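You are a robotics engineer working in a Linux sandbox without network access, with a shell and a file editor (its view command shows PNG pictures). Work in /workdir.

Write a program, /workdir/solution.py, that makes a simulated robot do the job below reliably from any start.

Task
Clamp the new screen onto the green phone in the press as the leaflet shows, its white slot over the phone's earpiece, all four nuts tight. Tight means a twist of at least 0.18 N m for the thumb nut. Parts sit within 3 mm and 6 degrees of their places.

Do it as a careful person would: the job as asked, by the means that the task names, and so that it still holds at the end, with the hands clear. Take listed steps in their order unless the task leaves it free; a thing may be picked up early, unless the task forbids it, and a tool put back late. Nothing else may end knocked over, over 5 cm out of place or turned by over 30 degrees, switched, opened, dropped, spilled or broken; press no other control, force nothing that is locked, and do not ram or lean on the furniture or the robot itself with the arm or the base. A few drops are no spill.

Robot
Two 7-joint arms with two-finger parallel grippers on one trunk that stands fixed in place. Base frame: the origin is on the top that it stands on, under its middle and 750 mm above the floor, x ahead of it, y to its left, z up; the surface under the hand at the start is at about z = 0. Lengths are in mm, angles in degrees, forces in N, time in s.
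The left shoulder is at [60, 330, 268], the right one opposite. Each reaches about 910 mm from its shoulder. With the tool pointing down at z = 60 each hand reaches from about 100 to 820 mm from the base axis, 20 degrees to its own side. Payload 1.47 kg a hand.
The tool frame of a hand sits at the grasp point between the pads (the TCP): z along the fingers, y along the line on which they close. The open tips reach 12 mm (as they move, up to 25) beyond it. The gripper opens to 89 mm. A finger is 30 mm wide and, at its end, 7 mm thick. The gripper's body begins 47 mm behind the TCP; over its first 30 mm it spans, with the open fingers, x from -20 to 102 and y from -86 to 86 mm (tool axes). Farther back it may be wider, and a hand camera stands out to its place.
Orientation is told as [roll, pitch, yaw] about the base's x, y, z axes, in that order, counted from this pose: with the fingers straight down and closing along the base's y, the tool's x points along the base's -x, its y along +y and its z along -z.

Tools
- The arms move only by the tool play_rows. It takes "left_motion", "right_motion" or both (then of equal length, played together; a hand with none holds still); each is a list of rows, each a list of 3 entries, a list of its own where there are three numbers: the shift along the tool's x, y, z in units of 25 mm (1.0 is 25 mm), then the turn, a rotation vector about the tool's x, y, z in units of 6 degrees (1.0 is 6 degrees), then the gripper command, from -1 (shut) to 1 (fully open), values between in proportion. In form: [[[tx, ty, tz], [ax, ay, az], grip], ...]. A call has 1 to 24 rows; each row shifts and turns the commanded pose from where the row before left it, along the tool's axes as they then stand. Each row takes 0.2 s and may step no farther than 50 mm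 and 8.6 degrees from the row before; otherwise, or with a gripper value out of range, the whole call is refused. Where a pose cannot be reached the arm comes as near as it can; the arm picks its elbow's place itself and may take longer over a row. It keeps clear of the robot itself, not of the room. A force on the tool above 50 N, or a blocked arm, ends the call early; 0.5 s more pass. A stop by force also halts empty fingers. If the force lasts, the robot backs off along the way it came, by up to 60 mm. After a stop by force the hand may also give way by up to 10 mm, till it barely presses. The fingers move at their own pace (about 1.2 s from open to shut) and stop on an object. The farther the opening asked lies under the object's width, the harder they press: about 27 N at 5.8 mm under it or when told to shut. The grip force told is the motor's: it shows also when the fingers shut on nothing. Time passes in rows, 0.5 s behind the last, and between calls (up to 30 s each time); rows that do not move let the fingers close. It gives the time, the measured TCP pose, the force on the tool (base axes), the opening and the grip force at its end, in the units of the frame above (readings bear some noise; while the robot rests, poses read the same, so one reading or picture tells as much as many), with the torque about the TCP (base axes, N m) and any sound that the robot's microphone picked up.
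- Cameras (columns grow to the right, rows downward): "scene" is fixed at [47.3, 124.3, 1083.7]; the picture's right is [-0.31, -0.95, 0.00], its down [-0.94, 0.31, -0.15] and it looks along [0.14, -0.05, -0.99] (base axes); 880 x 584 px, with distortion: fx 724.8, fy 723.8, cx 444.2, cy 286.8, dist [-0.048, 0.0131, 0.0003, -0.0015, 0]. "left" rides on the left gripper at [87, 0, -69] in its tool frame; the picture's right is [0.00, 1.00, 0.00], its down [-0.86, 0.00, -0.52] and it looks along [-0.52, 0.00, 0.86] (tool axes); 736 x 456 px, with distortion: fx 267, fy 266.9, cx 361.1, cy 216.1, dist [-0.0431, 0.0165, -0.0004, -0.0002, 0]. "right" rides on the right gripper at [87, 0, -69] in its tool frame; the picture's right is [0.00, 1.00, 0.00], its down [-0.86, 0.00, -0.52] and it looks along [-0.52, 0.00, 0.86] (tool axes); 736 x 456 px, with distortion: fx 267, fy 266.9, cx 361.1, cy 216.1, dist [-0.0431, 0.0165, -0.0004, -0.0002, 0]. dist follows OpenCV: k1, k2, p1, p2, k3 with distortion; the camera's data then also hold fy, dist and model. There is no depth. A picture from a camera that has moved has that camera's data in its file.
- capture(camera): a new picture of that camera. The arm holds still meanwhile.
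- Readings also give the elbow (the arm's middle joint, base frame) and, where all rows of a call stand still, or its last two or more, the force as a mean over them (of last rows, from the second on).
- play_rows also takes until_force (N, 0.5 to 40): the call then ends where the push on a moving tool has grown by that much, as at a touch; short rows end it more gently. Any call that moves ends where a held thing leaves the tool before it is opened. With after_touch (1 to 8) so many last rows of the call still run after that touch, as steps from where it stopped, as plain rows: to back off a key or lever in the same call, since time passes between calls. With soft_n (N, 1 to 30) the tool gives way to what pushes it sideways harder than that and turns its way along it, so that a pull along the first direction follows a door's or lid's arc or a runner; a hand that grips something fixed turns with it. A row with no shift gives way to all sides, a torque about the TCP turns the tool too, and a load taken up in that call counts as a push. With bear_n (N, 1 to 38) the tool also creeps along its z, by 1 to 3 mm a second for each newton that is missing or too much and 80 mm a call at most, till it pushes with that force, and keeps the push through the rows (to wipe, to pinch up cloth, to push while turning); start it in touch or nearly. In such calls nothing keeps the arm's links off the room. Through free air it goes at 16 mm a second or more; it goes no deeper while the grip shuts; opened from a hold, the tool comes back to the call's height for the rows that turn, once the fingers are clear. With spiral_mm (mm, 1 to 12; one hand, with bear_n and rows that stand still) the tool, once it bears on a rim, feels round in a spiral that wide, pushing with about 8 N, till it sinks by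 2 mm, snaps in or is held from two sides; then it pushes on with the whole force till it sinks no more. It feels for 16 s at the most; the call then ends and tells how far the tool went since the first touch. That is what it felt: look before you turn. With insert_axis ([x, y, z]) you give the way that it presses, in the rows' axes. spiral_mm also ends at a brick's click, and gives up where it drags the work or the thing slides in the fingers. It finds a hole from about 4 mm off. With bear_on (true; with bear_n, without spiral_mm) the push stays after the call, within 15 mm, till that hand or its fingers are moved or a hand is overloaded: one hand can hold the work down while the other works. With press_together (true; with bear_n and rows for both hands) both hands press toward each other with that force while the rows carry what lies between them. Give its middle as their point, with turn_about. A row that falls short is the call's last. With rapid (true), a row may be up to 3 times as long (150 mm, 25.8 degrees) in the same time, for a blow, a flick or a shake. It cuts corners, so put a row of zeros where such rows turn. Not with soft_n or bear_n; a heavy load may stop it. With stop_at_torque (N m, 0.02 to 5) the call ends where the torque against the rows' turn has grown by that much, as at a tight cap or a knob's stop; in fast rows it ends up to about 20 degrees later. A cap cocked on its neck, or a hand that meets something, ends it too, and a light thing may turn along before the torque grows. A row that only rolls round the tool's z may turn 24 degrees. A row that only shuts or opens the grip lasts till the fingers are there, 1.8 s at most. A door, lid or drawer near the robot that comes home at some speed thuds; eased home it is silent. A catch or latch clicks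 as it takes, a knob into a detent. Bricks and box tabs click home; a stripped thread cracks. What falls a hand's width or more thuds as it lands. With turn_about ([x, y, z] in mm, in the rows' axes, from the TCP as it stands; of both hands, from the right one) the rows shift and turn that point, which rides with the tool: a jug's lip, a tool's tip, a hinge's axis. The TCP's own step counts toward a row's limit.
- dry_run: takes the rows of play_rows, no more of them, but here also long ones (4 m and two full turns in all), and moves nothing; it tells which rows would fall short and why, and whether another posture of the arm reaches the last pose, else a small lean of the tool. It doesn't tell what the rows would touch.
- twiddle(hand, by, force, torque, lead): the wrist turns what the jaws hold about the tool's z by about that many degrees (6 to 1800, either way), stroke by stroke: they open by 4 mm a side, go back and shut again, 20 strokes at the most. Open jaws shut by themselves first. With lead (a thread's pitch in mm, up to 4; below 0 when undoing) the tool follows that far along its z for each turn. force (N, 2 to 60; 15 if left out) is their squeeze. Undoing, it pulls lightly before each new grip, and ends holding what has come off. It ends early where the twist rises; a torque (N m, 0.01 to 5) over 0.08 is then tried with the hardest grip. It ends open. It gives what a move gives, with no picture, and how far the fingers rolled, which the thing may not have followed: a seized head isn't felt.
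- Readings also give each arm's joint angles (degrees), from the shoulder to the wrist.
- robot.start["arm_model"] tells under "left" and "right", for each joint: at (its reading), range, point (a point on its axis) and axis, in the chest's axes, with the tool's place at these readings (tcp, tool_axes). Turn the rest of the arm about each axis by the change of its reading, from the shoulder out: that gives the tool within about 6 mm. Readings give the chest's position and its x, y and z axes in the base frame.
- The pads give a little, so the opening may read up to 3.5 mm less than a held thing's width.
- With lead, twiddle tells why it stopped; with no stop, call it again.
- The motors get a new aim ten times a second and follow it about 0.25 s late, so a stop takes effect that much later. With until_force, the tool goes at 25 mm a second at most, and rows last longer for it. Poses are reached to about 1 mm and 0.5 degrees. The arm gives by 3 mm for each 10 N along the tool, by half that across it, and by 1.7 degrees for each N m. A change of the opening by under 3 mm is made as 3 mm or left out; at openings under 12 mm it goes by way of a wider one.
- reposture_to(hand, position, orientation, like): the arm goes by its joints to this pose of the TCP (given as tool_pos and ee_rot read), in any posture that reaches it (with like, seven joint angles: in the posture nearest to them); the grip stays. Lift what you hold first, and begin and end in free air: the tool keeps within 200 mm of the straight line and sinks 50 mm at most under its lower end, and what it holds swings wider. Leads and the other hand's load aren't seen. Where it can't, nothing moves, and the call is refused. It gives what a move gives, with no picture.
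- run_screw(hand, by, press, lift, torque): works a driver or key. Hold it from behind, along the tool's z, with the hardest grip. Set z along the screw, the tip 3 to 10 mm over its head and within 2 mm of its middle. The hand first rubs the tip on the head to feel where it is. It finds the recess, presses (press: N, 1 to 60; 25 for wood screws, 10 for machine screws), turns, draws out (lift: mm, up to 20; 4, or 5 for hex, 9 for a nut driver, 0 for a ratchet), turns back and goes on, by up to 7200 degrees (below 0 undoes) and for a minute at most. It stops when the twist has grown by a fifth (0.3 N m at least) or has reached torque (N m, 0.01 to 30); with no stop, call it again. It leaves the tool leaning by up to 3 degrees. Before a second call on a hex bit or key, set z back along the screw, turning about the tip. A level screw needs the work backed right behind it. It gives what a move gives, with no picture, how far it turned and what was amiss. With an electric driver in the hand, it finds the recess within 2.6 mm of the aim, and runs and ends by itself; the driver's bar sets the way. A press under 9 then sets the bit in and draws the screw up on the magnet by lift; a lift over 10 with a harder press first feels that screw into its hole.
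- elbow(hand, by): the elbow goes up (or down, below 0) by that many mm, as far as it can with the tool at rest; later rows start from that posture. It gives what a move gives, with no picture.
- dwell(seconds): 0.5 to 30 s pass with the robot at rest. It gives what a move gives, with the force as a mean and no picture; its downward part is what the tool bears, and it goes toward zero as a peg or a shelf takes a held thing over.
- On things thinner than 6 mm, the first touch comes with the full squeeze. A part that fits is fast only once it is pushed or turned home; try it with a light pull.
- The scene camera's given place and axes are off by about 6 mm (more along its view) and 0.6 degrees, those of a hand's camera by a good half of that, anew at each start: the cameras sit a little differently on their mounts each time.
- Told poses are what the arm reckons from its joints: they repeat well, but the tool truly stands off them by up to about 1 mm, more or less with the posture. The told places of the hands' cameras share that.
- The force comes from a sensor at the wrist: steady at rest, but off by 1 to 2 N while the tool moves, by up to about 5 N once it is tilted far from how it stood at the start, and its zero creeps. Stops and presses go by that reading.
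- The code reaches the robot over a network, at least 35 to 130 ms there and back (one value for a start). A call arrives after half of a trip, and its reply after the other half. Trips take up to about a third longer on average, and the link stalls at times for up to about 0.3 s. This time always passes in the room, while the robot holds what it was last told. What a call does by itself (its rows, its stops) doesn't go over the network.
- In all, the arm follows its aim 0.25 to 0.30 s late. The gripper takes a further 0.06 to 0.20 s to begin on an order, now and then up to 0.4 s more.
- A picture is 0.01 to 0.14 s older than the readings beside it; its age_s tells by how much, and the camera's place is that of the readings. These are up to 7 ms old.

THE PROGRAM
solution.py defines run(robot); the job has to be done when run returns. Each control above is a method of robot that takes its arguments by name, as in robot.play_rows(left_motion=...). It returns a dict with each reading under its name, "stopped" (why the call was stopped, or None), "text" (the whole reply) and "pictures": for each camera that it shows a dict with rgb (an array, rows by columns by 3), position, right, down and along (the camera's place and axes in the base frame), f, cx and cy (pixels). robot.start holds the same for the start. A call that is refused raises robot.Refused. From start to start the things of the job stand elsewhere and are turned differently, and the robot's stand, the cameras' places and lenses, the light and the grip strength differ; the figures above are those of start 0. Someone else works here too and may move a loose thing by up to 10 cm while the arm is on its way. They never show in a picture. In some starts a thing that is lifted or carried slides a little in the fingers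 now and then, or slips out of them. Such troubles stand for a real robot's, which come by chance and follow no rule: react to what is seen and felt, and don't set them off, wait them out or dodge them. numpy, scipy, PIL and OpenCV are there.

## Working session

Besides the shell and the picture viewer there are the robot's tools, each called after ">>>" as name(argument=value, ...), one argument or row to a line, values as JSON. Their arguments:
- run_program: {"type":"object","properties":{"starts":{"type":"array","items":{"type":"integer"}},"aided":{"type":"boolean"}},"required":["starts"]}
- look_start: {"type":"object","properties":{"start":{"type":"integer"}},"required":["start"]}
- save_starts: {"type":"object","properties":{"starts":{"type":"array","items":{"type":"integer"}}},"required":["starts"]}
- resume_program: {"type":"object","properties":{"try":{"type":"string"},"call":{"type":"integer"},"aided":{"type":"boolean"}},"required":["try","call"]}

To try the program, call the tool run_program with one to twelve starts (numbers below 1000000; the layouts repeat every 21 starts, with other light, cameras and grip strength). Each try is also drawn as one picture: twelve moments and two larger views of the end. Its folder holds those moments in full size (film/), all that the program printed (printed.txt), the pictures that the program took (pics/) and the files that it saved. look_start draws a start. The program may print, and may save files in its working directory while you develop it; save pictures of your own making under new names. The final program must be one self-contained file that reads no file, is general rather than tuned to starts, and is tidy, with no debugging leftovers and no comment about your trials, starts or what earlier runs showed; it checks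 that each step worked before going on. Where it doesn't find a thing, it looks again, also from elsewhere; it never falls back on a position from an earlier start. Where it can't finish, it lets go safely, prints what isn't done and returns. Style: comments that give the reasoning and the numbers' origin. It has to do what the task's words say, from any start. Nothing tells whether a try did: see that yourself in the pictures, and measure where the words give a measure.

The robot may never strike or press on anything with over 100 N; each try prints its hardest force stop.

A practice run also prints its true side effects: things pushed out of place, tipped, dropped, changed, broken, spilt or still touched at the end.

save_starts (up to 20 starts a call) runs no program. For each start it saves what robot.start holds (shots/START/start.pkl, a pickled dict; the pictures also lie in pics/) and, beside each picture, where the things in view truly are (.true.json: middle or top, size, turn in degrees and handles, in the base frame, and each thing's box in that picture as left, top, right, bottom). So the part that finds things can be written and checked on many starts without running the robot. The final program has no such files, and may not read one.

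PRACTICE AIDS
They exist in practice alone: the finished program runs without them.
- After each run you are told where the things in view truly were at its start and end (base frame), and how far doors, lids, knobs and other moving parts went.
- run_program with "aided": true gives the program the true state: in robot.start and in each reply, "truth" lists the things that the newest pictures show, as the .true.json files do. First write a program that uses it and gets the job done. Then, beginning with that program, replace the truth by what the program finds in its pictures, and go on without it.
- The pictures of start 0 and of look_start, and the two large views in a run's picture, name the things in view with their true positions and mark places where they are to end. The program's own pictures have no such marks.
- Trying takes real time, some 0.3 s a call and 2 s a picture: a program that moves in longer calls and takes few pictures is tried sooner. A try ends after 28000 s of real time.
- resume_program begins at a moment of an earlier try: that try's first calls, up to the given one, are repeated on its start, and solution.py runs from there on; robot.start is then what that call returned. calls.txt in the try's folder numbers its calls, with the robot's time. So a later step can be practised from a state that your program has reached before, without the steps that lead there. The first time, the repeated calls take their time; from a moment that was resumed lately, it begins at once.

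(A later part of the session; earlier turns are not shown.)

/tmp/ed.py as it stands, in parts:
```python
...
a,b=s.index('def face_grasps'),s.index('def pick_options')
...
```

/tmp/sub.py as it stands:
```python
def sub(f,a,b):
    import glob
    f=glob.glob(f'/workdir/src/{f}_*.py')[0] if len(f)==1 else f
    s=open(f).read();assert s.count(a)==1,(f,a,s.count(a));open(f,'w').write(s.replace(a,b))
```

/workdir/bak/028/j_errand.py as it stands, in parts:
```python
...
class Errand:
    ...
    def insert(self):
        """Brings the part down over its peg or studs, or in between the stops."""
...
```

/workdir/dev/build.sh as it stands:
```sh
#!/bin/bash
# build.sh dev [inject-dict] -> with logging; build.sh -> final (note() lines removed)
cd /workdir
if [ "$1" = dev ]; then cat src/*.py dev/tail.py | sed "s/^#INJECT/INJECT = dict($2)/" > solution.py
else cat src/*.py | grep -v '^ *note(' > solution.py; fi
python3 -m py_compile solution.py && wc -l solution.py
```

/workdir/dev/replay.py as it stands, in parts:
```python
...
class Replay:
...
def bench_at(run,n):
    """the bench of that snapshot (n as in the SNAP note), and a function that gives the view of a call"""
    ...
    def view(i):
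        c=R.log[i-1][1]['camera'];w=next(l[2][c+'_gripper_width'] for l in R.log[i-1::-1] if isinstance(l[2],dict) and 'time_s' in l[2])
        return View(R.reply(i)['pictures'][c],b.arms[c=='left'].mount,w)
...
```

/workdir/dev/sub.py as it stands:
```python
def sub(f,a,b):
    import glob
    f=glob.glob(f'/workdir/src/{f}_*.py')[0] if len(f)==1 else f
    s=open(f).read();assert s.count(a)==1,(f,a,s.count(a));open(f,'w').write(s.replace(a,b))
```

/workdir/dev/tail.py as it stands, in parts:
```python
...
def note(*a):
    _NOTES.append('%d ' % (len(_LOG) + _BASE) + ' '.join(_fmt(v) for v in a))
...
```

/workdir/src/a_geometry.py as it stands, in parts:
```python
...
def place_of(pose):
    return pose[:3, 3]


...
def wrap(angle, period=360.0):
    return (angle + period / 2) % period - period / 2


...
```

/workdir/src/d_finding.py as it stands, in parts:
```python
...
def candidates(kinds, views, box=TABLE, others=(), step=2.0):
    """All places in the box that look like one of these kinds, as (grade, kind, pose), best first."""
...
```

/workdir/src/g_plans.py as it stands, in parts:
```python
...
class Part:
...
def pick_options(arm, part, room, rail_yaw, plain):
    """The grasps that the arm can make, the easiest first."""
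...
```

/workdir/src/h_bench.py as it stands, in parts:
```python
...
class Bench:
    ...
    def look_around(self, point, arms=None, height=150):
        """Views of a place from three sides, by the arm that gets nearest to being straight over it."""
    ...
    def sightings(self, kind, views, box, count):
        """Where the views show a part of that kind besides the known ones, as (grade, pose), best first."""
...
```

```bash
cd /workdir; export OMP_NUM_THREADS=1; cat > dev/e66.py <<'EOF'
import sys
sys.path.insert(0,'dev')
from sub import sub
sub('a', """def wrap(angle, period=360.0):
    return (angle + period / 2) % period - period / 2


""", "")
sub('h', """        for grade, _, pose in candidates(('press',), self.look_around(place_of(before), height=220), box)[:1]:
            note('PRESS', grade, place_of(pose))
""", """        for _, _, pose in candidates(('press',), self.look_around(place_of(before), height=220), box)[:1]:
            note('PRESS', place_of(pose))
""")
sub('i', """        bench, trial = self.bench, part if pose is None else Part(part.kind, pose)
""", """        bench, taken = self.bench, part if pose is None else Part(part.kind, pose)
""")
sub('i', """arm, trial, pick_options(arm, trial, room,""", """arm, taken, pick_options(arm, taken, room,""")
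EOF
python3 dev/e66.py; dev/build.sh; python3 dev/unused.py; grep -n "wrap(" src/*.py; grep -h -B3 -A1 REFOUND runs/056_start32[0-3]/notes.txt | cut -c1-170 | head -40; grep -l REFOUND runs/056*/notes.txt
```

```text
2585 solution.py
unused []
undefined set()
long Counter({120: 47, 130: 9, 140: 4})
171 SETBACK the phone is not where it was
171 SNAP 171
186 sightings [0.76 129 475 0.00 0.00] [0.00 54 338 0.00 0.00] [0.00 358 374 21 0.00]
186 REFOUND phone [129 475 0.00] 0.00 None 0.76 []
186 SNAP 186
--
134 SETBACK the left hand did not get where it should (stopped in row 13 (left hand): the held thing left the tool; the co
134 SNAP 134
141 sightings [0.74 303 297 14.0 0.00] [0.08 304 358 13.9 0.00]
141 REFOUND stop [303 297 14.0] 0.00 None 0.74 []
141 SNAP 141
--
228 SETBACK the left hand did not get where it should (stopped in row 8 (left hand): the held thing left the tool; the com
228 SNAP 228
235 sightings [0.67 437 431 13.0 3.3] [0.00 360 288 28 0.00] [0.00 390 245 41 44]
235 REFOUND screen [437 431 13.0] 3.3 None 0.67 []
235 neighbour plate 0.63
--
245 SETBACK the fingers did not get hold of the screen
245 SNAP 245
252 sightings [0.77 447 432 9.6 8.3] [0.00 355 284 27 3.9] [0.00 354 288 27 0.00]
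252 REFOUND screen [447 432 9.6] 8.3 None 0.77 []
252 neighbour plate 0.72
--
258 dragged [465 342 28] [-0.90 1.1 5.7] [] []
259 SNAP 259
267 sightings [0.84 470 356 0.00 0.00] [0.00 346 287 44 38] [0.00 355 287 28 0.00]
267 REFOUND screen [470 356 0.00] 0.00 None 0.84 []
267 SNAP 267
--
345 SETBACK the left hand did not get where it should (stopped in row 7 (left hand): the held thing left the tool; the com
345 SNAP 345
352 sightings [0.79 362 476 12.2 2.7] [0.22 357 248 38 0.00] [0.13 349 328 38 0.00]
352 REFOUND bar [362 476 12.2] 2.7 None 0.79 []
352 SNAP 352
--
406 SETBACK the left hand did not get where it should (stopped in row 8 (left hand): the held thing left the tool; the com
406 SNAP 406
413 sightings [0.79 343 115 0.00 0.00] [0.00 349 327 38 0.00]
413 REFOUND bar [343 115 0.00] 0.00 None 0.79 []
runs/056_start320/notes.txt
runs/056_start323/notes.txt
runs/056_start325/notes.txt
runs/056_start326/notes.txt
runs/056_start329/notes.txt
runs/056_start330/notes.txt
```

```bash
cd /workdir/dev; export OMP_NUM_THREADS=1; cat > t70.py <<'EOF'
from replay import *
import resource
for run,n,m in (('056_start320',171,186),('056_start323',134,141),('056_start323',228,235),('056_start323',345,352)):
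    try: b,view,R=bench_at(run,n)
    except Exception as e: print(run,n,repr(e));continue
    if not b.lost: print('no lost',run,n);continue
    part=b.lost[-1]
    vs=[view(i) for i in range(n+1,m+2) if R.log[i-1][0]=='capture'][-3:]
    p=place_of(part.pose);box=np.repeat(p[:2],2)+(-170,170,-170,170)
    print(run,part.kind,[(round(g,2),place_of(q).round().tolist()) for g,q in b.sightings(part.kind,vs,box,5)[:2]],resource.getrusage(resource.RUSAGE_SELF).ru_maxrss//1024)
EOF
python3 t70.py; cd ..; dev/build.sh dev
```

```text
056_start320 phone [(np.float64(0.76), [129.0, 475.0, 0.0]), (np.float64(0.0), [54.0, 338.0, 0.0])] 168
056_start323 stop [(np.float64(0.74), [303.0, 297.0, 14.0]), (np.float64(0.08), [304.0, 358.0, 14.0])] 187
056_start323 screen [(np.float64(0.67), [437.0, 431.0, 13.0]), (np.float64(0.0), [360.0, 288.0, 28.0])] 187
056_start323 bar [(np.float64(0.79), [362.0, 476.0, 12.0]), (np.float64(0.22), [357.0, 248.0, 38.0])] 187
2723 solution.py
```

>>> run_program(
  starts=[332,333,334,335,336,337,338,339,340,341],
)

```text
start 332: the program ran to its end; ended at 1541 s after 976 calls; force stops 0; side effects: none; picture: runs/057_start332/film.png
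truly, at the start (base frame, mm): press base middle [326.0, 244.0, 32.0], turned -11.0 degrees; corner stop middle [58.0, 140.0, 10.0], turned -131.0 degrees; corner stop middle [50.0, 236.0, 10.0], turned -170.0 degrees; corner stop middle [93.0, -4.0, 10.0], turned -65.0 degrees; corner stop middle [178.0, 269.0, 10.0], turned 139.0 degrees; silicone pad middle [359.0, 63.0, 3.0], turned -90.0 degrees; screenless phone middle [180.0, 445.0, 4.0], turned -171.0 degrees; new screen middle [304.0, 430.0, 13.0], turned -90.0 degrees; press plate middle [425.0, 536.0, 5.0], turned -87.0 degrees; clamp bar middle [231.0, 95.0, 6.0], turned -123.0 degrees; clamp bar middle [212.0, -148.0, 6.0], turned 106.0 degrees; thick washer middle [192.0, -47.0, 12.0], turned -90.0 degrees; thick washer middle [242.0, -47.0, 12.0], turned -90.0 degrees; thick washer middle [304.0, -47.0, 12.0], turned -91.0 degrees; thick washer middle [342.0, -47.0, 12.0], turned -90.0 degrees; thumb nut middle [131.0, 133.0, 8.0], turned 172.0 degrees
truly, at the end (base frame, mm): press base middle [327.0, 243.0, 32.0], turned -11.0 degrees; corner stop middle [387.0, 198.0, 24.0], turned -103.0 degrees; corner stop middle [267.0, 288.0, 24.0], turned 80.0 degrees; corner stop middle [254.0, 225.0, 24.0], turned 169.0 degrees; corner stop middle [399.0, 262.0, 24.0], turned -11.0 degrees; silicone pad middle [328.0, 244.0, 16.0], turned -11.0 degrees; screenless phone middle [327.0, 244.0, 23.0], turned 169.0 degrees; press plate middle [328.0, 243.0, 33.0], turned 169.0 degrees; clamp bar middle [288.0, 252.0, 44.0], turned 169.0 degrees; clamp bar middle [367.0, 236.0, 44.0], turned 169.0 degrees; thumb nut middle [278.0, 204.0, 62.0], turned 65.0 degrees; thumb nut middle [357.0, 188.0, 62.0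], turned -157.0 degrees; thumb nut middle [375.0, 283.0, 62.0], turned -10.0 degrees; thumb nut middle [297.0, 298.0, 62.0], turned 84.0 degrees; zoom barrel middle [427.0, -680.0, 51.0], turned -90.0 degrees; eyepiece middle [332.0, -675.0, 22.0], turned -90.0 degrees
The screen is clamped on the phone, and all four nuts are tight.

start 333: the program ran to its end; ended at 1622 s after 989 calls; force stops 0; side effects: none; picture: runs/057_start333/film.png
truly, at the start (base frame, mm): press base middle [299.0, 378.0, 32.0], turned -92.0 degrees; corner stop middle [191.0, 332.0, 10.0], turned -71.0 degrees; corner stop middle [108.0, 490.0, 10.0], turned 105.0 degrees; corner stop middle [65.0, 190.0, 10.0], turned -7.0 degrees; corner stop middle [164.0, 230.0, 10.0], turned -168.0 degrees; silicone pad middle [417.0, 170.0, 3.0], turned -90.0 degrees; screenless phone middle [154.0, 643.0, 4.0], turned 14.0 degrees; new screen middle [302.0, 583.0, 13.0], turned -94.0 degrees; press plate middle [411.0, 607.0, 5.0], turned -80.0 degrees; clamp bar middle [168.0, 454.0, 6.0], turned -6.0 degrees; clamp bar middle [425.0, 314.0, 6.0], turned -30.0 degrees; thick washer middle [192.0, 103.0, 12.0], turned -90.0 degrees; thick washer middle [242.0, 103.0, 12.0], turned -90.0 degrees; thick washer middle [292.0, 103.0, 12.0], turned -90.0 degrees; thick washer middle [342.0, 103.0, 12.0], turned -90.0 degrees; thumb nut middle [483.0, 74.0, 8.0], turned -21.0 degrees
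truly, at the end (base frame, mm): press base middle [299.0, 378.0, 32.0], turned -92.0 degrees; corner stop middle [269.0, 446.0, 24.0], turned 89.0 degrees; corner stop middle [334.0, 444.0, 24.0], turned -2.0 degrees; corner stop middle [265.0, 311.0, 24.0], turned 179.0 degrees; corner stop middle [330.0, 310.0, 24.0], turned -93.0 degrees; silicone pad middle [301.0, 378.0, 16.0], turned -91.0 degrees; screenless phone middle [300.0, 378.0, 23.0], turned -92.0 degrees; press plate middle [299.0, 377.0, 33.0], turned -91.0 degrees; clamp bar middle [298.0, 337.0, 44.0], turned -92.0 degrees; clamp bar middle [300.0, 417.0, 44.0], turned -91.0 degrees; thick washer middle [253.0, 418.0, 52.0], turned -62.0 degrees; thick washer middle [251.0, 339.0, 52.0], turned -61.0 degrees; thick washer middle [346.0, 336.0, 52.0], turned -33.0 degrees; thick washer middle [348.0, 416.0, 52.0], turned -32.0 degrees; thumb nut middle [346.0, 336.0, 62.0], turned -59.0 degrees; thumb nut middle [250.0, 339.0, 62.0], turned 55.0 degrees
The screen is clamped on the phone, and all four nuts are tight.

start 334: the program ran to its end; ended at 707 s after 375 calls; force stops 4, the hardest at 58 N; side effects: none; picture: runs/057_start334/film.png
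truly, at the start (base frame, mm): press base middle [349.0, 284.0, 32.0], turned -90.0 degrees; corner stop middle [100.0, 78.0, 10.0], turned 86.0 degrees; corner stop middle [476.0, 265.0, 10.0], turned -83.0 degrees; corner stop middle [242.0, 376.0, 10.0], turned 101.0 degrees; corner stop middle [233.0, 213.0, 10.0], turned -119.0 degrees; silicone pad middle [467.0, 70.0, 3.0], turned -90.0 degrees; screenless phone middle [232.0, 491.0, 4.0], turned -95.0 degrees; new screen middle [354.0, 480.0, 13.0], turned -90.0 degrees; press plate middle [438.0, 477.0, 5.0], turned -97.0 degrees; clamp bar middle [324.0, 153.0, 6.0], turned 88.0 degrees; clamp bar middle [352.0, 60.0, 6.0], turned 106.0 degrees; thick washer middle [242.0, 3.0, 12.0], turned -90.0 degrees; thick washer middle [282.0, 3.0, 12.0], turned -92.0 degrees; thick washer middle [342.0, 3.0, 12.0], turned -90.0 degrees; thick washer middle [392.0, 3.0, 12.0], turned -90.0 degrees; thumb nut middle [258.0, -60.0, 8.0], turned -20.0 degrees
truly, at the end (base frame, mm): press base middle [430.0, 201.0, 32.0], turned -70.0 degrees; corner stop middle [448.0, 361.0, 14.0], turned -163.0 degrees; corner stop middle [484.0, 149.0, 24.0], turned -70.0 degrees; corner stop middle [506.0, 229.0, 10.0], turned 0.0 degrees; corner stop middle [437.0, 276.0, 24.0], turned 20.0 degrees; silicone pad middle [484.0, 45.0, 3.0], turned -98.0 degrees; screenless phone middle [232.0, 491.0, 4.0], turned -95.0 degrees; new screen middle [354.0, 480.0, 13.0], turned -90.0 degrees; press plate middle [438.0, 477.0, 5.0], turned -97.0 degrees; clamp bar middle [329.0, 105.0, 6.0], turned 71.0 degrees; clamp bar middle [352.0, 55.0, 6.0], turned 101.0 degrees; thick washer middle [242.0, 3.0, 12.0], turned -90.0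 degrees; thick washer middle [282.0, 3.0, 12.0], turned -92.0 degrees; thick washer middle [342.0, 3.0, 12.0], turned -90.0 degrees; thick washer middle [392.0, 3.0, 12.0], turned -90.0 degrees; thumb nut middle [258.0, -60.0, 8.0], turned -20.0 degrees
Not done (the stop can be neither grasped nor slid clear): 1 stop to put on, 1 pad to put on, 1 phone to put on, 1 screen to put on, 1 plate to put on, 2 bar to put on, 4 washer to put on, 4 nut to put on, 3 stop to make fast

start 335: the program ran to its end; ended at 1498 s after 964 calls; force stops 0; side effects: none; picture: runs/057_start335/film.png
truly, at the start (base frame, mm): press base middle [349.0, 207.0, 32.0], turned 177.0 degrees; corner stop middle [110.0, 127.0, 10.0], turned -18.0 degrees; corner stop middle [186.0, 148.0, 10.0], turned -153.0 degrees; silicone pad middle [459.0, -7.0, 3.0], turned -85.0 degrees; screenless phone middle [159.0, 458.0, 4.0], turned -24.0 degrees; new screen middle [350.0, 382.0, 13.0], turned -89.0 degrees; press plate middle [535.0, 463.0, 5.0], turned -111.0 degrees; clamp bar middle [333.0, 55.0, 6.0], turned -147.0 degrees; clamp bar middle [274.0, -55.0, 6.0], turned -89.0 degrees; thick washer middle [242.0, -97.0, 12.0], turned -90.0 degrees; thick washer middle [292.0, -97.0, 12.0], turned -90.0 degrees; thick washer middle [342.0, -97.0, 12.0], turned -90.0 degrees; thick washer middle [392.0, -97.0, 12.0], turned -90.0 degrees; thumb nut middle [375.0, -205.0, 8.0], turned -80.0 degrees; thumb nut middle [89.0, -186.0, 8.0], turned -43.0 degrees; thumb nut middle [220.0, 31.0, 8.0], turned -118.0 degrees
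truly, at the end (base frame, mm): press base middle [349.0, 207.0, 32.0], turned 176.0 degrees; corner stop middle [415.0, 171.0, 24.0], turned -95.0 degrees; corner stop middle [284.0, 243.0, 24.0], turned 87.0 degrees; corner stop middle [280.0, 179.0, 24.0], turned 176.0 degrees; corner stop middle [419.0, 235.0, 24.0], turned -3.0 degrees; screenless phone middle [350.0, 207.0, 23.0], turned -3.0 degrees; press plate middle [350.0, 207.0, 33.0], turned 177.0 degrees; clamp bar middle [390.0, 204.0, 44.0], turned 176.0 degrees; clamp bar middle [310.0, 209.0, 44.0], turned -4.0 degrees; thumb nut middle [306.0, 162.0, 62.0], turned -148.0 degrees; thumb nut middle [312.0, 257.0, 62.0], turned -67.0 degrees; thumb nut middle [386.0, 157.0, 61.0], turned 155.0 degrees; thumb nut middle [392.0, 252.0, 62.0], turned -148.0 degrees; eyepiece middle [382.0, -725.0, 22.0], turned -90.0 degrees; zoom barrel middle [477.0, -730.0, 51.0], turned -90.0 degrees; eye cup middle [307.0, -725.0, 8.0], turned -90.0 degrees
The screen is clamped on the phone, and all four nuts are tight.

start 336: the program ran to its end; ended at 1643 s after 1022 calls; force stops 0; side effects: none; picture: runs/057_start336/film.png
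truly, at the start (base frame, mm): press base middle [397.0, 226.0, 32.0], turned -5.0 degrees; corner stop middle [88.0, 110.0, 10.0], turned 123.0 degrees; corner stop middle [187.0, 290.0, 10.0], turned -121.0 degrees; corner stop middle [317.0, 479.0, 10.0], turned -166.0 degrees; corner stop middle [203.0, 222.0, 10.0], turned -112.0 degrees; silicone pad middle [440.0, 57.0, 3.0], turned -71.0 degrees; screenless phone middle [202.0, 449.0, 4.0], turned -115.0 degrees; new screen middle [354.0, 380.0, 13.0], turned -90.0 degrees; press plate middle [504.0, 427.0, 5.0], turned 178.0 degrees; clamp bar middle [287.0, 52.0, 6.0], turned 159.0 degrees; clamp bar middle [160.0, -99.0, 6.0], turned 131.0 degrees; thick washer middle [242.0, -97.0, 12.0], turned -90.0 degrees; thick washer middle [292.0, -97.0, 12.0], turned -90.0 degrees; thick washer middle [342.0, -97.0, 12.0], turned -90.0 degrees; thick washer middle [392.0, -97.0, 12.0], turned -90.0 degrees; thumb nut middle [451.0, -81.0, 8.0], turned 16.0 degrees
truly, at the end (base frame, mm): press base middle [395.0, 225.0, 32.0], turned -6.0 degrees; corner stop middle [325.0, 200.0, 24.0], turned 174.0 degrees; corner stop middle [466.0, 250.0, 24.0], turned -4.0 degrees; corner stop middle [332.0, 264.0, 24.0], turned 85.0 degrees; corner stop middle [459.0, 185.0, 24.0], turned -96.0 degrees; silicone pad middle [396.0, 226.0, 16.0], turned -7.0 degrees; screenless phone middle [396.0, 225.0, 23.0], turned 174.0 degrees; press plate middle [396.0, 225.0, 33.0], turned 173.0 degrees; clamp bar middle [356.0, 229.0, 44.0], turned 175.0 degrees; clamp bar middle [436.0, 221.0, 44.0], turned 174.0 degrees; thick washer middle [351.0, 181.0, 52.0], turned -66.0 degrees; thick washer middle [430.0, 174.0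, 52.0], turned -66.0 degrees; thumb nut middle [430.0, 173.0, 62.0], turned -60.0 degrees; thumb nut middle [361.0, 277.0, 62.0], turned 42.0 degrees; thumb nut middle [351.0, 181.0, 62.0], turned -127.0 degrees; thumb nut middle [440.0, 268.0, 62.0], turned 95.0 degrees
The screen is clamped on the phone, and all four nuts are tight.

start 337: the program ran to its end; ended at 1649 s after 1023 calls; force stops 0; side effects: none; picture: runs/057_start337/film.png
truly, at the start (base frame, mm): press base middle [345.0, 363.0, 32.0], turned 140.0 degrees; corner stop middle [435.0, 65.0, 10.0], turned -86.0 degrees; corner stop middle [303.0, 169.0, 10.0], turned -65.0 degrees; corner stop middle [181.0, 451.0, 10.0], turned 180.0 degrees; corner stop middle [174.0, 385.0, 10.0], turned -38.0 degrees; silicone pad middle [462.0, 165.0, 3.0], turned -88.0 degrees; screenless phone middle [159.0, 569.0, 4.0], turned -176.0 degrees; new screen middle [354.0, 580.0, 13.0], turned -90.0 degrees; press plate middle [440.0, 581.0, 5.0], turned -111.0 degrees; clamp bar middle [337.0, 225.0, 6.0], turned -90.0 degrees; clamp bar middle [68.0, 203.0, 6.0], turned -108.0 degrees; thick washer middle [242.0, 103.0, 12.0], turned -90.0 degrees; thick washer middle [306.0, 103.0, 12.0], turned -92.0 degrees; thick washer middle [342.0, 103.0, 12.0], turned -90.0 degrees; thick washer middle [392.0, 103.0, 12.0], turned -90.0 degrees; thumb nut middle [377.0, -67.0, 8.0], turned 98.0 degrees
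truly, at the end (base frame, mm): press base middle [343.0, 363.0, 32.0], turned 140.0 degrees; corner stop middle [416.0, 344.0, 24.0], turned -40.0 degrees; corner stop middle [374.0, 295.0, 24.0], turned -129.0 degrees; corner stop middle [270.0, 381.0, 24.0], turned 140.0 degrees; corner stop middle [312.0, 431.0, 24.0], turned 52.0 degrees; silicone pad middle [344.0, 363.0, 16.0], turned -39.0 degrees; screenless phone middle [344.0, 363.0, 23.0], turned 140.0 degrees; new screen middle [343.0, 363.0, 27.0], turned 140.0 degrees; press plate middle [343.0, 362.0, 33.0], turned 141.0 degrees; clamp bar middle [375.0, 337.0, 44.0], turned -40.0 degrees; clamp bar middle [313.0, 388.0, 44.0], turned -40.0 degrees; thick washer middle [282.0, 351.0, 52.0], turned -71.0 degrees; thick washer middle [343.0, 425.0, 52.0], turned -68.0 degrees; thick washer middle [404.0, 374.0, 52.0], turned -42.0 degrees; thick washer middle [343.0, 301.0, 52.0], turned -70.0 degrees; thumb nut middle [282.0, 352.0, 62.0], turned 122.0 degrees
The screen is clamped on the phone, and all four nuts are tight.

start 338: the program ran to its end; ended at 1464 s after 920 calls; force stops 0; side effects: none; picture: runs/057_start338/film.png
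truly, at the start (base frame, mm): press base middle [361.0, 297.0, 32.0], turned -99.0 degrees; corner stop middle [460.0, 73.0, 10.0], turned 16.0 degrees; corner stop middle [162.0, 297.0, 10.0], turned -167.0 degrees; corner stop middle [126.0, -75.0, 10.0], turned 42.0 degrees; corner stop middle [225.0, 346.0, 10.0], turned 98.0 degrees; silicone pad middle [556.0, -25.0, 3.0], turned 74.0 degrees; screenless phone middle [224.0, 536.0, 4.0], turned -131.0 degrees; new screen middle [354.0, 480.0, 13.0], turned -90.0 degrees; press plate middle [477.0, 603.0, 5.0], turned 44.0 degrees; clamp bar middle [284.0, 97.0, 6.0], turned -9.0 degrees; clamp bar middle [130.0, 79.0, 6.0], turned -40.0 degrees; thick washer middle [242.0, 3.0, 12.0], turned -90.0 degrees; thick washer middle [292.0, 3.0, 12.0], turned -90.0 degrees; thick washer middle [342.0, 3.0, 12.0], turned -90.0 degrees; thick washer middle [392.0, 3.0, 12.0], turned -90.0 degrees; thumb nut middle [235.0, -173.0, 8.0], turned 39.0 degrees
truly, at the end (base frame, mm): press base middle [361.0, 297.0, 32.0], turned -99.0 degrees; corner stop middle [383.0, 225.0, 24.0], turned -98.0 degrees; corner stop middle [339.0, 369.0, 24.0], turned 83.0 degrees; corner stop middle [319.0, 235.0, 24.0], turned 172.0 degrees; corner stop middle [403.0, 359.0, 24.0], turned -9.0 degrees; silicone pad middle [362.0, 297.0, 16.0], turned 81.0 degrees; screenless phone middle [361.0, 297.0, 23.0], turned 81.0 degrees; new screen middle [361.0, 298.0, 27.0], turned 81.0 degrees; press plate middle [361.0, 296.0, 33.0], turned 81.0 degrees; clamp bar middle [355.0, 257.0, 44.0], turned 81.0 degrees; clamp bar middle [366.0, 336.0, 44.0], turned -99.0 degrees; thick washer middle [308.0, 265.0, 52.0], turned -71.0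 degrees; thick washer middle [403.0, 251.0, 52.0], turned -69.0 degrees; thumb nut middle [319.0, 344.0, 62.0], turned 48.0 degrees; thumb nut middle [307.0, 265.0, 62.0], turned -84.0 degrees; thumb nut middle [402.0, 250.0, 62.0], turned 11.0 degrees
The screen is clamped on the phone, and all four nuts are tight.

start 339: the program ran to its end; ended at 1518 s after 950 calls; force stops 0; side effects: none; picture: runs/057_start339/film.png
truly, at the start (base frame, mm): press base middle [325.0, 378.0, 32.0], turned -88.0 degrees; corner stop middle [468.0, 283.0, 10.0], turned 124.0 degrees; corner stop middle [281.0, 208.0, 10.0], turned 112.0 degrees; corner stop middle [188.0, 478.0, 10.0], turned -119.0 degrees; corner stop middle [194.0, 294.0, 10.0], turned -168.0 degrees; silicone pad middle [466.0, 172.0, 3.0], turned -89.0 degrees; screenless phone middle [182.0, 594.0, 4.0], turned 73.0 degrees; new screen middle [354.0, 580.0, 13.0], turned -90.0 degrees; press plate middle [488.0, 666.0, 5.0], turned 55.0 degrees; clamp bar middle [130.0, 189.0, 6.0], turned 36.0 degrees; clamp bar middle [342.0, -13.0, 6.0], turned -91.0 degrees; thick washer middle [242.0, 103.0, 12.0], turned -90.0 degrees; thick washer middle [292.0, 103.0, 12.0], turned -90.0 degrees; thick washer middle [342.0, 103.0, 12.0], turned -90.0 degrees; thick washer middle [392.0, 103.0, 12.0], turned -90.0 degrees; thumb nut middle [471.0, 71.0, 8.0], turned -32.0 degrees
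truly, at the end (base frame, mm): press base middle [325.0, 378.0, 32.0], turned -88.0 degrees; corner stop middle [360.0, 313.0, 24.0], turned -89.0 degrees; corner stop middle [295.0, 310.0, 24.0], turned -177.0 degrees; corner stop middle [290.0, 444.0, 24.0], turned 93.0 degrees; corner stop middle [354.0, 447.0, 24.0], turned 3.0 degrees; silicone pad middle [326.0, 378.0, 16.0], turned -87.0 degrees; screenless phone middle [325.0, 379.0, 23.0], turned 92.0 degrees; new screen middle [325.0, 378.0, 27.0], turned 92.0 degrees; press plate middle [325.0, 377.0, 33.0], turned 93.0 degrees; clamp bar middle [324.0, 417.0, 44.0], turned 93.0 degrees; clamp bar middle [327.0, 337.0, 44.0], turned -88.0 degrees; thick washer middle [279.0, 336.0, 52.0], turned -88.0 degrees; thick washer middle [275.0, 415.0, 52.0], turned -58.0 degrees; thick washer middle [371.0, 420.0, 52.0], turned -21.0 degrees; thick washer middle [374.0, 341.0, 52.0], turned -59.0 degrees; thumb nut middle [279.0, 336.0, 62.0], turned 138.0 degrees
The screen is clamped on the phone, and all four nuts are tight.

start 340: the program ran to its end; ended at 1629 s after 1012 calls; force stops 0; side effects: none; picture: runs/057_start340/film.png
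truly, at the start (base frame, mm): press base middle [368.0, 370.0, 32.0], turned -57.0 degrees; corner stop middle [68.0, 152.0, 10.0], turned 2.0 degrees; corner stop middle [119.0, 446.0, 10.0], turned 130.0 degrees; corner stop middle [212.0, 365.0, 10.0], turned -64.0 degrees; corner stop middle [187.0, 274.0, 10.0], turned 26.0 degrees; silicone pad middle [375.0, 156.0, 3.0], turned -8.0 degrees; screenless phone middle [229.0, 551.0, 4.0], turned 6.0 degrees; new screen middle [349.0, 575.0, 13.0], turned -92.0 degrees; press plate middle [469.0, 682.0, 5.0], turned 165.0 degrees; clamp bar middle [341.0, 226.0, 6.0], turned -91.0 degrees; clamp bar middle [143.0, 219.0, 6.0], turned -95.0 degrees; thick washer middle [242.0, 103.0, 12.0], turned -90.0 degrees; thick washer middle [292.0, 103.0, 12.0], turned -90.0 degrees; thick washer middle [342.0, 103.0, 12.0], turned -90.0 degrees; thick washer middle [381.0, 102.0, 12.0], turned -92.0 degrees; thumb nut middle [127.0, 46.0, 8.0], turned -105.0 degrees
truly, at the end (base frame, mm): press base middle [368.0, 370.0, 32.0], turned -57.0 degrees; corner stop middle [304.0, 409.0, 24.0], turned 123.0 degrees; corner stop middle [359.0, 444.0, 24.0], turned 35.0 degrees; corner stop middle [432.0, 331.0, 24.0], turned -56.0 degrees; corner stop middle [377.0, 296.0, 24.0], turned -147.0 degrees; silicone pad middle [369.0, 370.0, 16.0], turned -58.0 degrees; screenless phone middle [369.0, 370.0, 23.0], turned -57.0 degrees; press plate middle [369.0, 369.0, 33.0], turned 123.0 degrees; clamp bar middle [390.0, 337.0, 44.0], turned -58.0 degrees; clamp bar middle [347.0, 403.0, 44.0], turned -57.0 degrees; thick washer middle [387.0, 429.0, 52.0], turned -27.0 degrees; thick washer middle [349.0, 310.0, 52.0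], turned -59.0 degrees; thick washer middle [430.0, 362.0, 52.0], turned -60.0 degrees; thumb nut middle [306.0, 378.0, 61.0], turned -125.0 degrees; thumb nut middle [387.0, 430.0, 62.0], turned -18.0 degrees; thumb nut middle [430.0, 363.0, 62.0], turned -88.0 degrees
The screen is clamped on the phone, and all four nuts are tight.

start 341: the program ran to its end; ended at 1579 s after 985 calls; force stops 0; side effects: none; picture: runs/057_start341/film.png
truly, at the start (base frame, mm): press base middle [357.0, 375.0, 32.0], turned -90.0 degrees; corner stop middle [216.0, 507.0, 10.0], turned -148.0 degrees; corner stop middle [183.0, 429.0, 10.0], turned 103.0 degrees; corner stop middle [473.0, 343.0, 10.0], turned 32.0 degrees; corner stop middle [284.0, 509.0, 10.0], turned 76.0 degrees; silicone pad middle [467.0, 170.0, 3.0], turned -90.0 degrees; new screen middle [354.0, 580.0, 13.0], turned -90.0 degrees; press plate middle [440.0, 575.0, 5.0], turned -90.0 degrees; clamp bar middle [360.0, 203.0, 6.0], turned -41.0 degrees; clamp bar middle [178.0, 223.0, 6.0], turned 136.0 degrees; thick washer middle [247.0, 102.0, 12.0], turned -87.0 degrees; thick washer middle [292.0, 103.0, 12.0], turned -90.0 degrees; thick washer middle [342.0, 103.0, 12.0], turned -90.0 degrees; thick washer middle [392.0, 103.0, 12.0], turned -90.0 degrees; thumb nut middle [283.0, 40.0, 8.0], turned 99.0 degrees; thumb nut middle [77.0, 71.0, 8.0], turned -122.0 degrees
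truly, at the end (base frame, mm): press base middle [357.0, 375.0, 32.0], turned -90.0 degrees; corner stop middle [390.0, 308.0, 24.0], turned -91.0 degrees; corner stop middle [325.0, 308.0, 24.0], turned -180.0 degrees; corner stop middle [325.0, 443.0, 24.0], turned 91.0 degrees; corner stop middle [389.0, 443.0, 24.0], turned -1.0 degrees; silicone pad middle [357.0, 374.0, 16.0], turned -90.0 degrees; screenless phone middle [357.0, 375.0, 23.0], turned 90.0 degrees; press plate middle [357.0, 375.0, 33.0], turned -90.0 degrees; clamp bar middle [358.0, 335.0, 44.0], turned -90.0 degrees; clamp bar middle [357.0, 414.0, 44.0], turned -90.0 degrees; thick washer middle [310.0, 335.0, 52.0], turned -25.0 degrees; thick washer middle [309.0, 414.0, 52.0], turned -29.0 degrees; thick washer middle [405.0, 415.0, 52.0], turned -29.0 degrees; thick washer middle [405.0, 335.0, 52.0], turned -65.0 degrees; thumb nut middle [405.0, 335.0, 62.0], turned 109.0 degrees; thumb nut middle [309.0, 415.0, 62.0], turned 105.0 degrees
The screen is clamped on the phone, and all four nuts are tight.
```

```bash
cd /workdir; mkdir -p bak/057; cp src/*.py bak/057/; cut -c1-190 runs/057_start334/notes.txt | head -150
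```

```text
0 SNAP 0
23 FOUND 19
39 SNAP 39
39 PLAN stop right [236 203 0.00] 1 0.33 0.00 0.00 [73 34 -1.7 104 1.4 42 -80]
44 follow [0.21 0.20 0.31] 0.81 1.5
47 follow [0.00 -0.00 0.00] 0.00 0
48 SETBACK the stop is not where it was
48 SNAP 48
50 REFUSED reposture_to it found no way there; nothing moved
58 sightings [0.85 226 294 0.00 0.00] [0.06 389 360 13.9 0.00] [0.06 308 359 31 -0.00]
58 REFOUND stop [226 294 0.00] 0.00 None 0.85 []
58 neighbour nut 0.84
58 neighbour stop 0.91
58 SNAP 57
58 PLAN stop left [485 258 0.00] 2 0.73 0.00 0.00 [9.4 13.0 0.01 139 -0.01 28 107]
66 follow [0.20 -0.04 -0.10] 0.87 1.9
69 follow [0.08 -0.26 0.02] 0.88 0
71 grip 0.00 [-0.30 0.20 0.00]
72 follow [-0.24 0.18 0.06] 0.76 0
74 held [-0.17 0.10 0.04 -0.00 0.27 0.15] 0.87
74 press [-0.41 -0.05 0.05] -0.32 0.83
76 held [-0.54 0.25 0.27 0.13 0.83 0.63] 0.84
76 press [0.07 -0.04 -0.07] -0.17 0.77
78 down [0.06 0.11 7.3] [-0.30 0.20 0.20] False
79 down [0.16 0.06 0.15] [0.10 0.20 0.50] True
82 press [-0.23 -0.31 0.01] -0.11 0.85
82 placed [0.13 0.38 -0.09 0.42 0.67 0.03] 0.88
82 SNAP 81
82 PLAN stop left [93 86 0.00] 0 2.8 0.00 0.00 [49 -17.8 41 172 29 25 147]
86 follow [-0.20 0.29 -0.32] 0.89 3.0
89 follow [0.02 -0.38 0.06] 0.86 0
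91 grip 0.00 [-0.20 0.00 0.40]
92 follow [-0.38 -0.05 -0.33] 0.79 0
94 held [0.02 -0.03 0.09 0.04 0.12 0.11] 0.88
94 press [-0.30 0.50 0.05] 0.14 0.82
96 held [-0.32 0.05 -0.09 0.21 0.28 0.16] 0.90
96 press [0.23 -0.20 0.01] 0.03 0.75
98 down [-0.73 -0.30 10.8] [-0.30 0.50 0.40] True
99 STOP play_rows 2 (left hand): it sank and bears again, or is held from two sides; the commanded pose is now the measured one
99 spiral [-0.13 -0.20 -0.20] stopped in row 2 (left hand): it sank and bears again, or is held from two sides; the commanded pose is now th
100 down [-0.13 -0.45 -0.21] [-0.70 -0.10 2.7] False
103 press [0.00 -0.04 -0.04] 0.12 0.85
103 placed [-0.37 -0.17 -0.24 0.17 0.00 -0.02] 0.96
103 SNAP 102
103 PLAN stop right [232 382 0.00] None 2.4 15.0 15.0 [71 57 4.7 68 4.5 42 -31]
111 follow [0.09 0.32 0.53] 0.80 1.0
114 follow [-0.10 0.00 -0.17] 0.76 0
116 grip 0.00 [0.10 -0.10 0.40]
120 LAY DOWN None
123 SETBACK the right hand did not get where it should (None)
123 SNAP 122
130 sightings [0.85 360 311 14.0 0.00] [0.74 431 156 14.1 0.61] [0.63 456 207 39 -89]
130 REFOUND stop [360 311 14.0] 0.00 None 0.85 []
130 SNAP 129
130 PLAN stop right [360 311 14.0] 1 3.1 0.00 0.00 [63 56 1.5 64 -1.5 61 -21]
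133 follow [0.28 0.37 -0.32] 0.90 1.3
136 STOP play_rows 1 (right hand): the force on the tool passed its limit at 55 N (the readings are from after the stop); the com
138 SETBACK the right hand did not get where it should (stopped in row 1 (right hand): the force on the tool passed its li
138 SNAP 137
149 sightings [0.85 360 311 14.0 0.00] [0.79 430 156 14.3 0.43] [0.72 468 203 24 90]
149 REFOUND stop [360 311 14.0] 0.00 None 0.85 []
149 SNAP 148
149 SETBACK the stop can be neither grasped nor slid clear
149 SNAP 148
149 PLAN stop left [360 311 14.0] 3 3.2 0.00 0.00 [9.7 -7.9 -1.2 162 -0.39 26 94]
152 follow [0.02 -0.36 -0.06] 0.93 2.9
154 STOP play_rows 2 (left hand): the force on the tool passed its limit at 58 N (the readings are from after the stop); the comm
155 SETBACK the left hand did not get where it should (stopped in row 2 (left hand): the force on the tool passed its limi
155 SNAP 154
162 sightings [0.86 360 312 14.0 0.00] [0.82 431 156 14.2 0.62] [0.77 468 204 24 90]
162 REFOUND stop [360 312 14.0] 0.00 None 0.86 []
162 SNAP 161
162 SETBACK the stop can be neither grasped nor slid clear
162 SNAP 161
162 PLAN stop left [360 312 14.0] None 3.0 0.00 0.00 [4.9 -7.9 -0.71 162 -0.23 25 -135]
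165 follow [-0.13 0.09 0.22] 0.77 3.0
168 follow [-0.04 -0.11 -0.09] 0.73 0
170 grip -0.40 [0.00 0.00 -0.20]
171 STOP play_rows 7 (left hand): the force on the tool passed its limit at 50 N (the readings are from after the stop); the comm
172 LAY DOWN [448 184 0.00]
173 STOP play_rows 2 (left hand): the force on the tool passed its limit at 50 N (the readings are from after the stop); the comm
176 SETBACK the left hand did not get where it should (stopped in row 7 (left hand): the force on the tool passed its limi
176 SNAP 175
183 sightings [0.85 494 322 19.0 -0.00] [0.74 455 208 38 -89] [0.46 430 163 24 90]
183 REFOUND stop [494 322 19.0] 180 None 0.85 []
183 SNAP 182
188 DRAG stop [497 315 19.0] [-45 0.00 0.00] 0.00 0.06 []
189 dragged [456 314 44] [2.5 0.40 5.6] [] []
190 SNAP 189
198 sightings [0.78 476 323 19.0 -0.00] [0.70 456 208 38 -90] [0.42 430 150 24 -90]
198 REFOUND stop [476 323 19.0] 180 None 0.78 []
198 SNAP 197
198 PLAN stop right [226 294 0.00] None 3.4 15.0 15.0 [63 48 9.6 82 10.3 49 -88]
206 follow [-0.07 -0.03 -0.31] 0.88 1.5
209 follow [0.16 0.03 0.12] 0.91 0
211 grip 0.00 [0.20 0.40 0.50]
213 down [-0.35 0.67 0.14] [0.30 0.50 0.80] True
216 follow [-0.92 0.91 -0.46] 0.92 1.2
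216 SNAP 215
216 PLAN stop right [247 112 0.00] 1 0.62 0.00 0.00 [68 21 0.02 126 -0.01 33 -141]
221 follow [0.20 -0.04 0.16] 0.95 1.1
224 follow [-0.35 -0.12 0.22] 0.92 0
226 grip 0.00 [0.00 0.40 0.30]
227 follow [0.22 0.07 -0.47] 0.81 0
229 held [-0.25 -0.11 0.09 -0.34 0.13 0.27] 0.76
229 press [-0.00 0.00 0.00] 0.00 0.00
230 LAY DOWN [444 176 0.00]
241 PRESS [430 202 0.00]
241 SETBACK the press is not where it was
241 SNAP 240
247 sightings [0.85 513 237 0.00 0.00] [0.80 445 177 14.0 0.00] [0.07 417 117 15.2 0.00]
247 REFOUND stop [513 237 0.00] 0.00 None 0.85 []
247 neighbour stop 0.80
247 SNAP 246
247 PLAN stop left [476 323 19.0] None 10.7 15.0 61 [0.95 8.3 -1.1 149 -37 11.0 -117]
255 follow [0.18 0.26 -0.78] 0.74 5.5
258 follow [0.04 0.17 0.21] 0.71 0
260 grip -0.40 [-0.40 -0.20 -0.10]
262 down [0.47 0.99 0.36] [-2.3 -0.40 1.0] True
264 SNAP 263
272 sightings [0.91 446 176 14.0 0.00] [0.78 435 367 10.5 90] [0.17 271 517 24 90]
272 REFOUND stop [446 176 14.0] 0.00 None 0.91 []
272 neighbour pad 0.04
272 neighbour bar 0.09
272 neighbour stop 0.87
272 SNAP 271
278 sightings [0.91 352 55 0.00 0.00] [0.76 329 105 0.00 0.00] [0.12 416 239 38 0.00]
278 REFOUND bar [352 55 0.00] 0.00 None 0.91 []
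278 neighbour washer 0.84
278 neighbour washer 0.85
278 neighbour bar 0.47
278 neighbour washer 0.85
278 neighbour washer 0.85
278 SNAP 277
284 sightings [0.82 484 44 0.00 0.00] [0.00 430 202 13.4 0.00]
284 REFOUND pad [484 44 0.00] 0.00 None 0.82 []
284 neighbour nut 0.76
284 neighbour washer 0.87
284 SNAP 283
284 PLAN stop left [446 176 14.0] None 2.6 0.00 0.00 [20 8.9 -0.00 141 -0.00 30 -9.4]
287 follow [0.26 0.26 0.63] 0.93 2.3
290 follow [0.01 0.07 0.12] 0.89 0
292 grip 0.00 [0.10 -0.20 0.40]
295 down [0.62 -0.12 -0.53] [0.20 -0.40 0.50] True
298 follow [-0.26 -0.01 0.03] 0.93 2.4
298 SNAP 297
298 PLAN stop left [340 156 0.00] 3 2.0 0.00 0.00 [34 -2.0 -0.94 158 -0.08 24 -27]
302 follow [-0.02 0.08 0.04] 0.92 2.7
305 follow [-0.59 -0.03 0.29] 0.89 0
307 grip 0.00 [0.20 -0.20 0.50]
```

View /workdir/runs/057_start334/film.png

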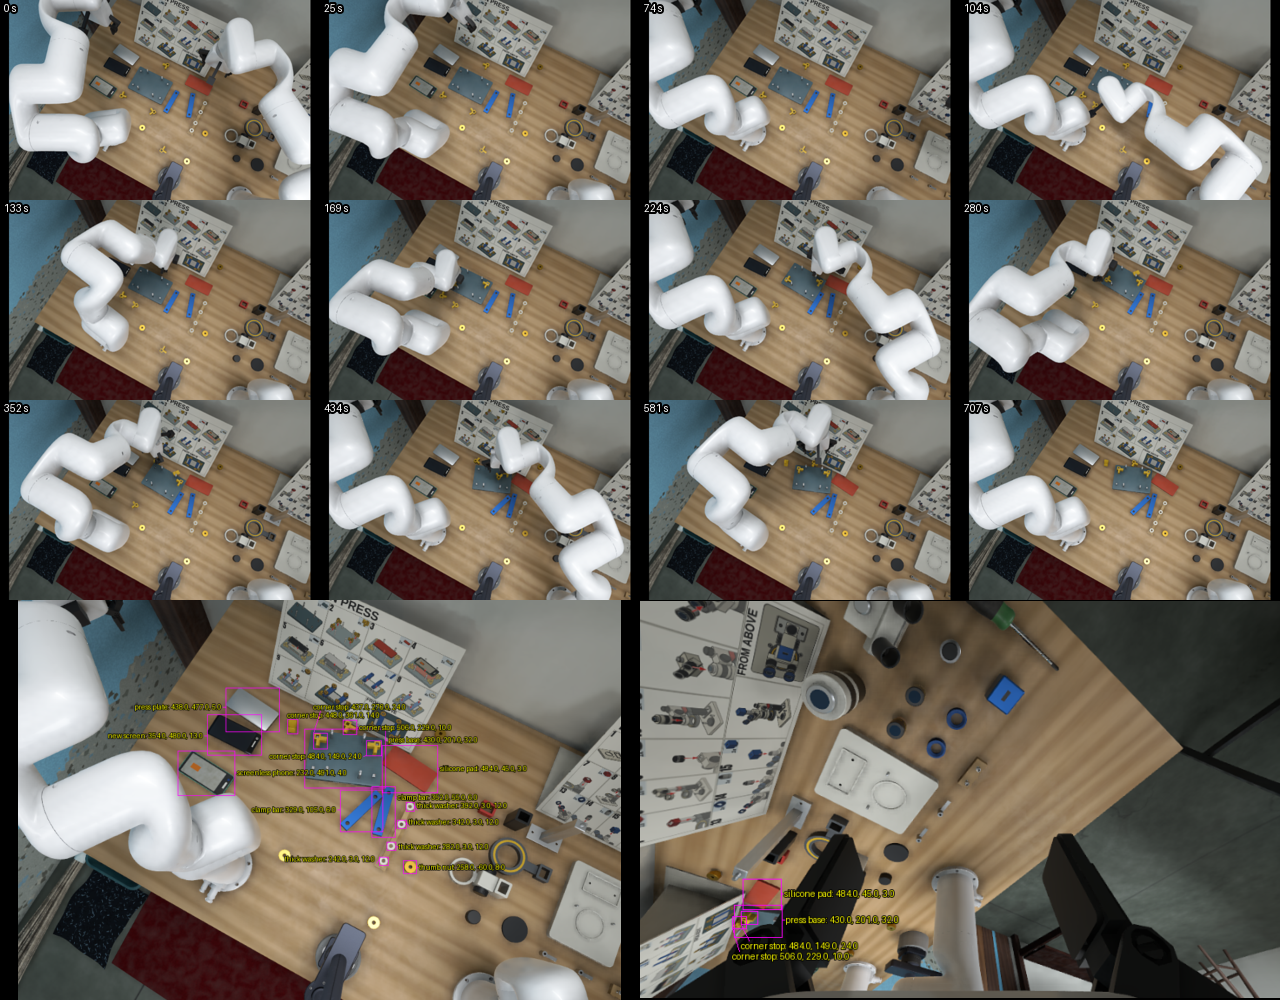

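```bash
cd /workdir/dev; export OMP_NUM_THREADS=1; cat t60.py; python3 t60.py 057_start334 111 124 | cut -c1-260; sed -n 150,220p ../runs/057_start334/notes.txt | cut -c1-170
```

```text
import pickle,sys
st,log=pickle.load(open(f'runs/{sys.argv[1]}/rec.pkl','rb'))
a,b=int(sys.argv[2]),int(sys.argv[3])
for i in range(a,min(b,len(log))):
    n,k,r=log[i]
    if isinstance(r,str): print(i+1,n,'REFUSED',r[:80]); continue
    if n in('capture','dry_run'): print(i+1,n); continue
    side=k.get('hand') or ('left' if 'left_motion' in k else 'right')
    opts={x:y for x,y in k.items() if x not in('left_motion','right_motion','hand','position','orientation','like')}
    print(i+1,n,len(k.get(side+'_motion',[])),opts,'t',r['time_s'],r[side+'_tool_pos'],r[side+'_ee_rot'],'F',r[side+'_wrist_force'],'T',r[side+'_torque'],'w',r[side+'_gripper_width'],r[side+'_finger_force'],[round(x) for x in r[side+'_joint angles']],(r['stopped'] or '')[:60])
307 grip 0.00 [0.20 -0.20 0.50]
308 follow [-0.03 -0.14 0.04] 0.72 0
310 held [0.00 0.28 -0.16 0.89 0.34 -0.11] 0.82
310 press [-0.09 0.53 -0.03] -0.16 0.52
312 held [0.01 0.17 -0.10 0.51 0.18 -0.09] 0.88
312 press [-0.01 0.37 -0.04] 0.19 0.49
314 down [-0.06 -0.36 10.9] [0.10 -0.20 0.40] True
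315 STOP play_rows 2 (left hand): it sank and bears again, or is held from two sides; the commanded pose is now the measured one
315 spiral [-0.60 -0.18 0.02] stopped in row 2 (left hand): it sank and bears again, or is held from two sides; the commanded pose is now th
316 down [-0.37 -0.16 0.02] [-0.20 -0.40 0.40] True
319 press [0.15 -0.43 -0.01] -0.42 0.50
319 placed [0.43 0.21 -0.53 -0.26 -0.11 -0.05] 0.94
319 SNAP 318
319 SETBACK no hand can take the stop
319 SNAP 318
326 sightings [0.69 513 237 0.00 0.00] [0.44 443 369 23 90] [0.08 417 116 14.9 0.00]
326 REFOUND stop [513 237 0.00] 0.00 None 0.69 []
326 SNAP 325
326 SETBACK the stop can be neither grasped nor slid clear
326 SNAP 325
326 SETBACK no hand can take the stop
326 SNAP 325
332 sightings [0.72 513 237 0.00 0.00] [0.50 448 351 23 90] [0.06 417 116 33 -0.00]
332 REFOUND stop [513 237 0.00] 0.00 None 0.72 []
332 SNAP 331
332 SETBACK the stop can be neither grasped nor slid clear
332 SNAP 331
332 SETBACK no hand can take the stop
332 SNAP 331
338 sightings [0.73 513 237 0.00 0.00] [0.48 442 371 23 90] [0.08 417 116 14.7 0.00]
338 REFOUND stop [513 237 0.00] 0.00 None 0.73 []
338 SNAP 337
338 SETBACK the stop can be neither grasped nor slid clear
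338 SNAP 337
338 SETBACK no hand can take the stop
338 SNAP 337
344 sightings [0.71 513 237 0.00 0.00] [0.48 443 369 23 90] [0.06 417 116 33 -0.00]
344 REFOUND stop [513 237 0.00] 0.00 None 0.71 []
344 SNAP 343
344 SETBACK the stop can be neither grasped nor slid clear
344 SNAP 343
344 SETBACK no hand can take the stop
344 SNAP 343
350 sightings [0.70 513 237 0.00 0.00] [0.51 449 349 23 90] [0.08 417 116 34 -0.00]
350 REFOUND stop [513 237 0.00] 0.00 None 0.70 []
350 SNAP 349
350 SETBACK the stop can be neither grasped nor slid clear
350 SNAP 349
350 SETBACK no hand can take the stop
350 SNAP 349
356 sightings [0.71 513 237 0.00 0.00] [0.47 448 351 23 90] [0.06 417 116 14.4 0.00]
356 REFOUND stop [513 237 0.00] 0.00 None 0.71 []
356 SNAP 355
356 SETBACK the stop can be neither grasped nor slid clear
356 SNAP 355
356 SETBACK no hand can take the stop
356 SNAP 355
362 sightings [0.68 513 237 0.00 0.00] [0.46 448 351 23 90] [0.07 417 116 34 -0.00]
362 REFOUND stop [513 237 0.00] 0.00 None 0.68 []
362 SNAP 361
362 SETBACK the stop can be neither grasped nor slid clear
362 SNAP 361
362 SETBACK no hand can take the stop
362 SNAP 361
368 sightings [0.69 513 237 0.00 0.00] [0.48 450 346 21 77] [0.06 417 116 33 -0.00]
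368 REFOUND stop [513 237 0.00] 0.00 None 0.69 []
368 SNAP 367
368 SETBACK the stop can be neither grasped nor slid clear
368 SNAP 367
368 SETBACK no hand can take the stop
368 SNAP 367Traceback (most recent call last):
  File "/workdir/dev/t60.py", line 2, in <module>
    st,log=pickle.load(open(f'runs/{sys.argv[1]}/rec.pkl','rb'))
                       ~~~~^^^^^^^^^^^^^^^^^^^^^^^^^^^^^^^^^^^^
FileNotFoundError: [Errno 2] No such file or directory: 'runs/057_start334/rec.pkl'
```

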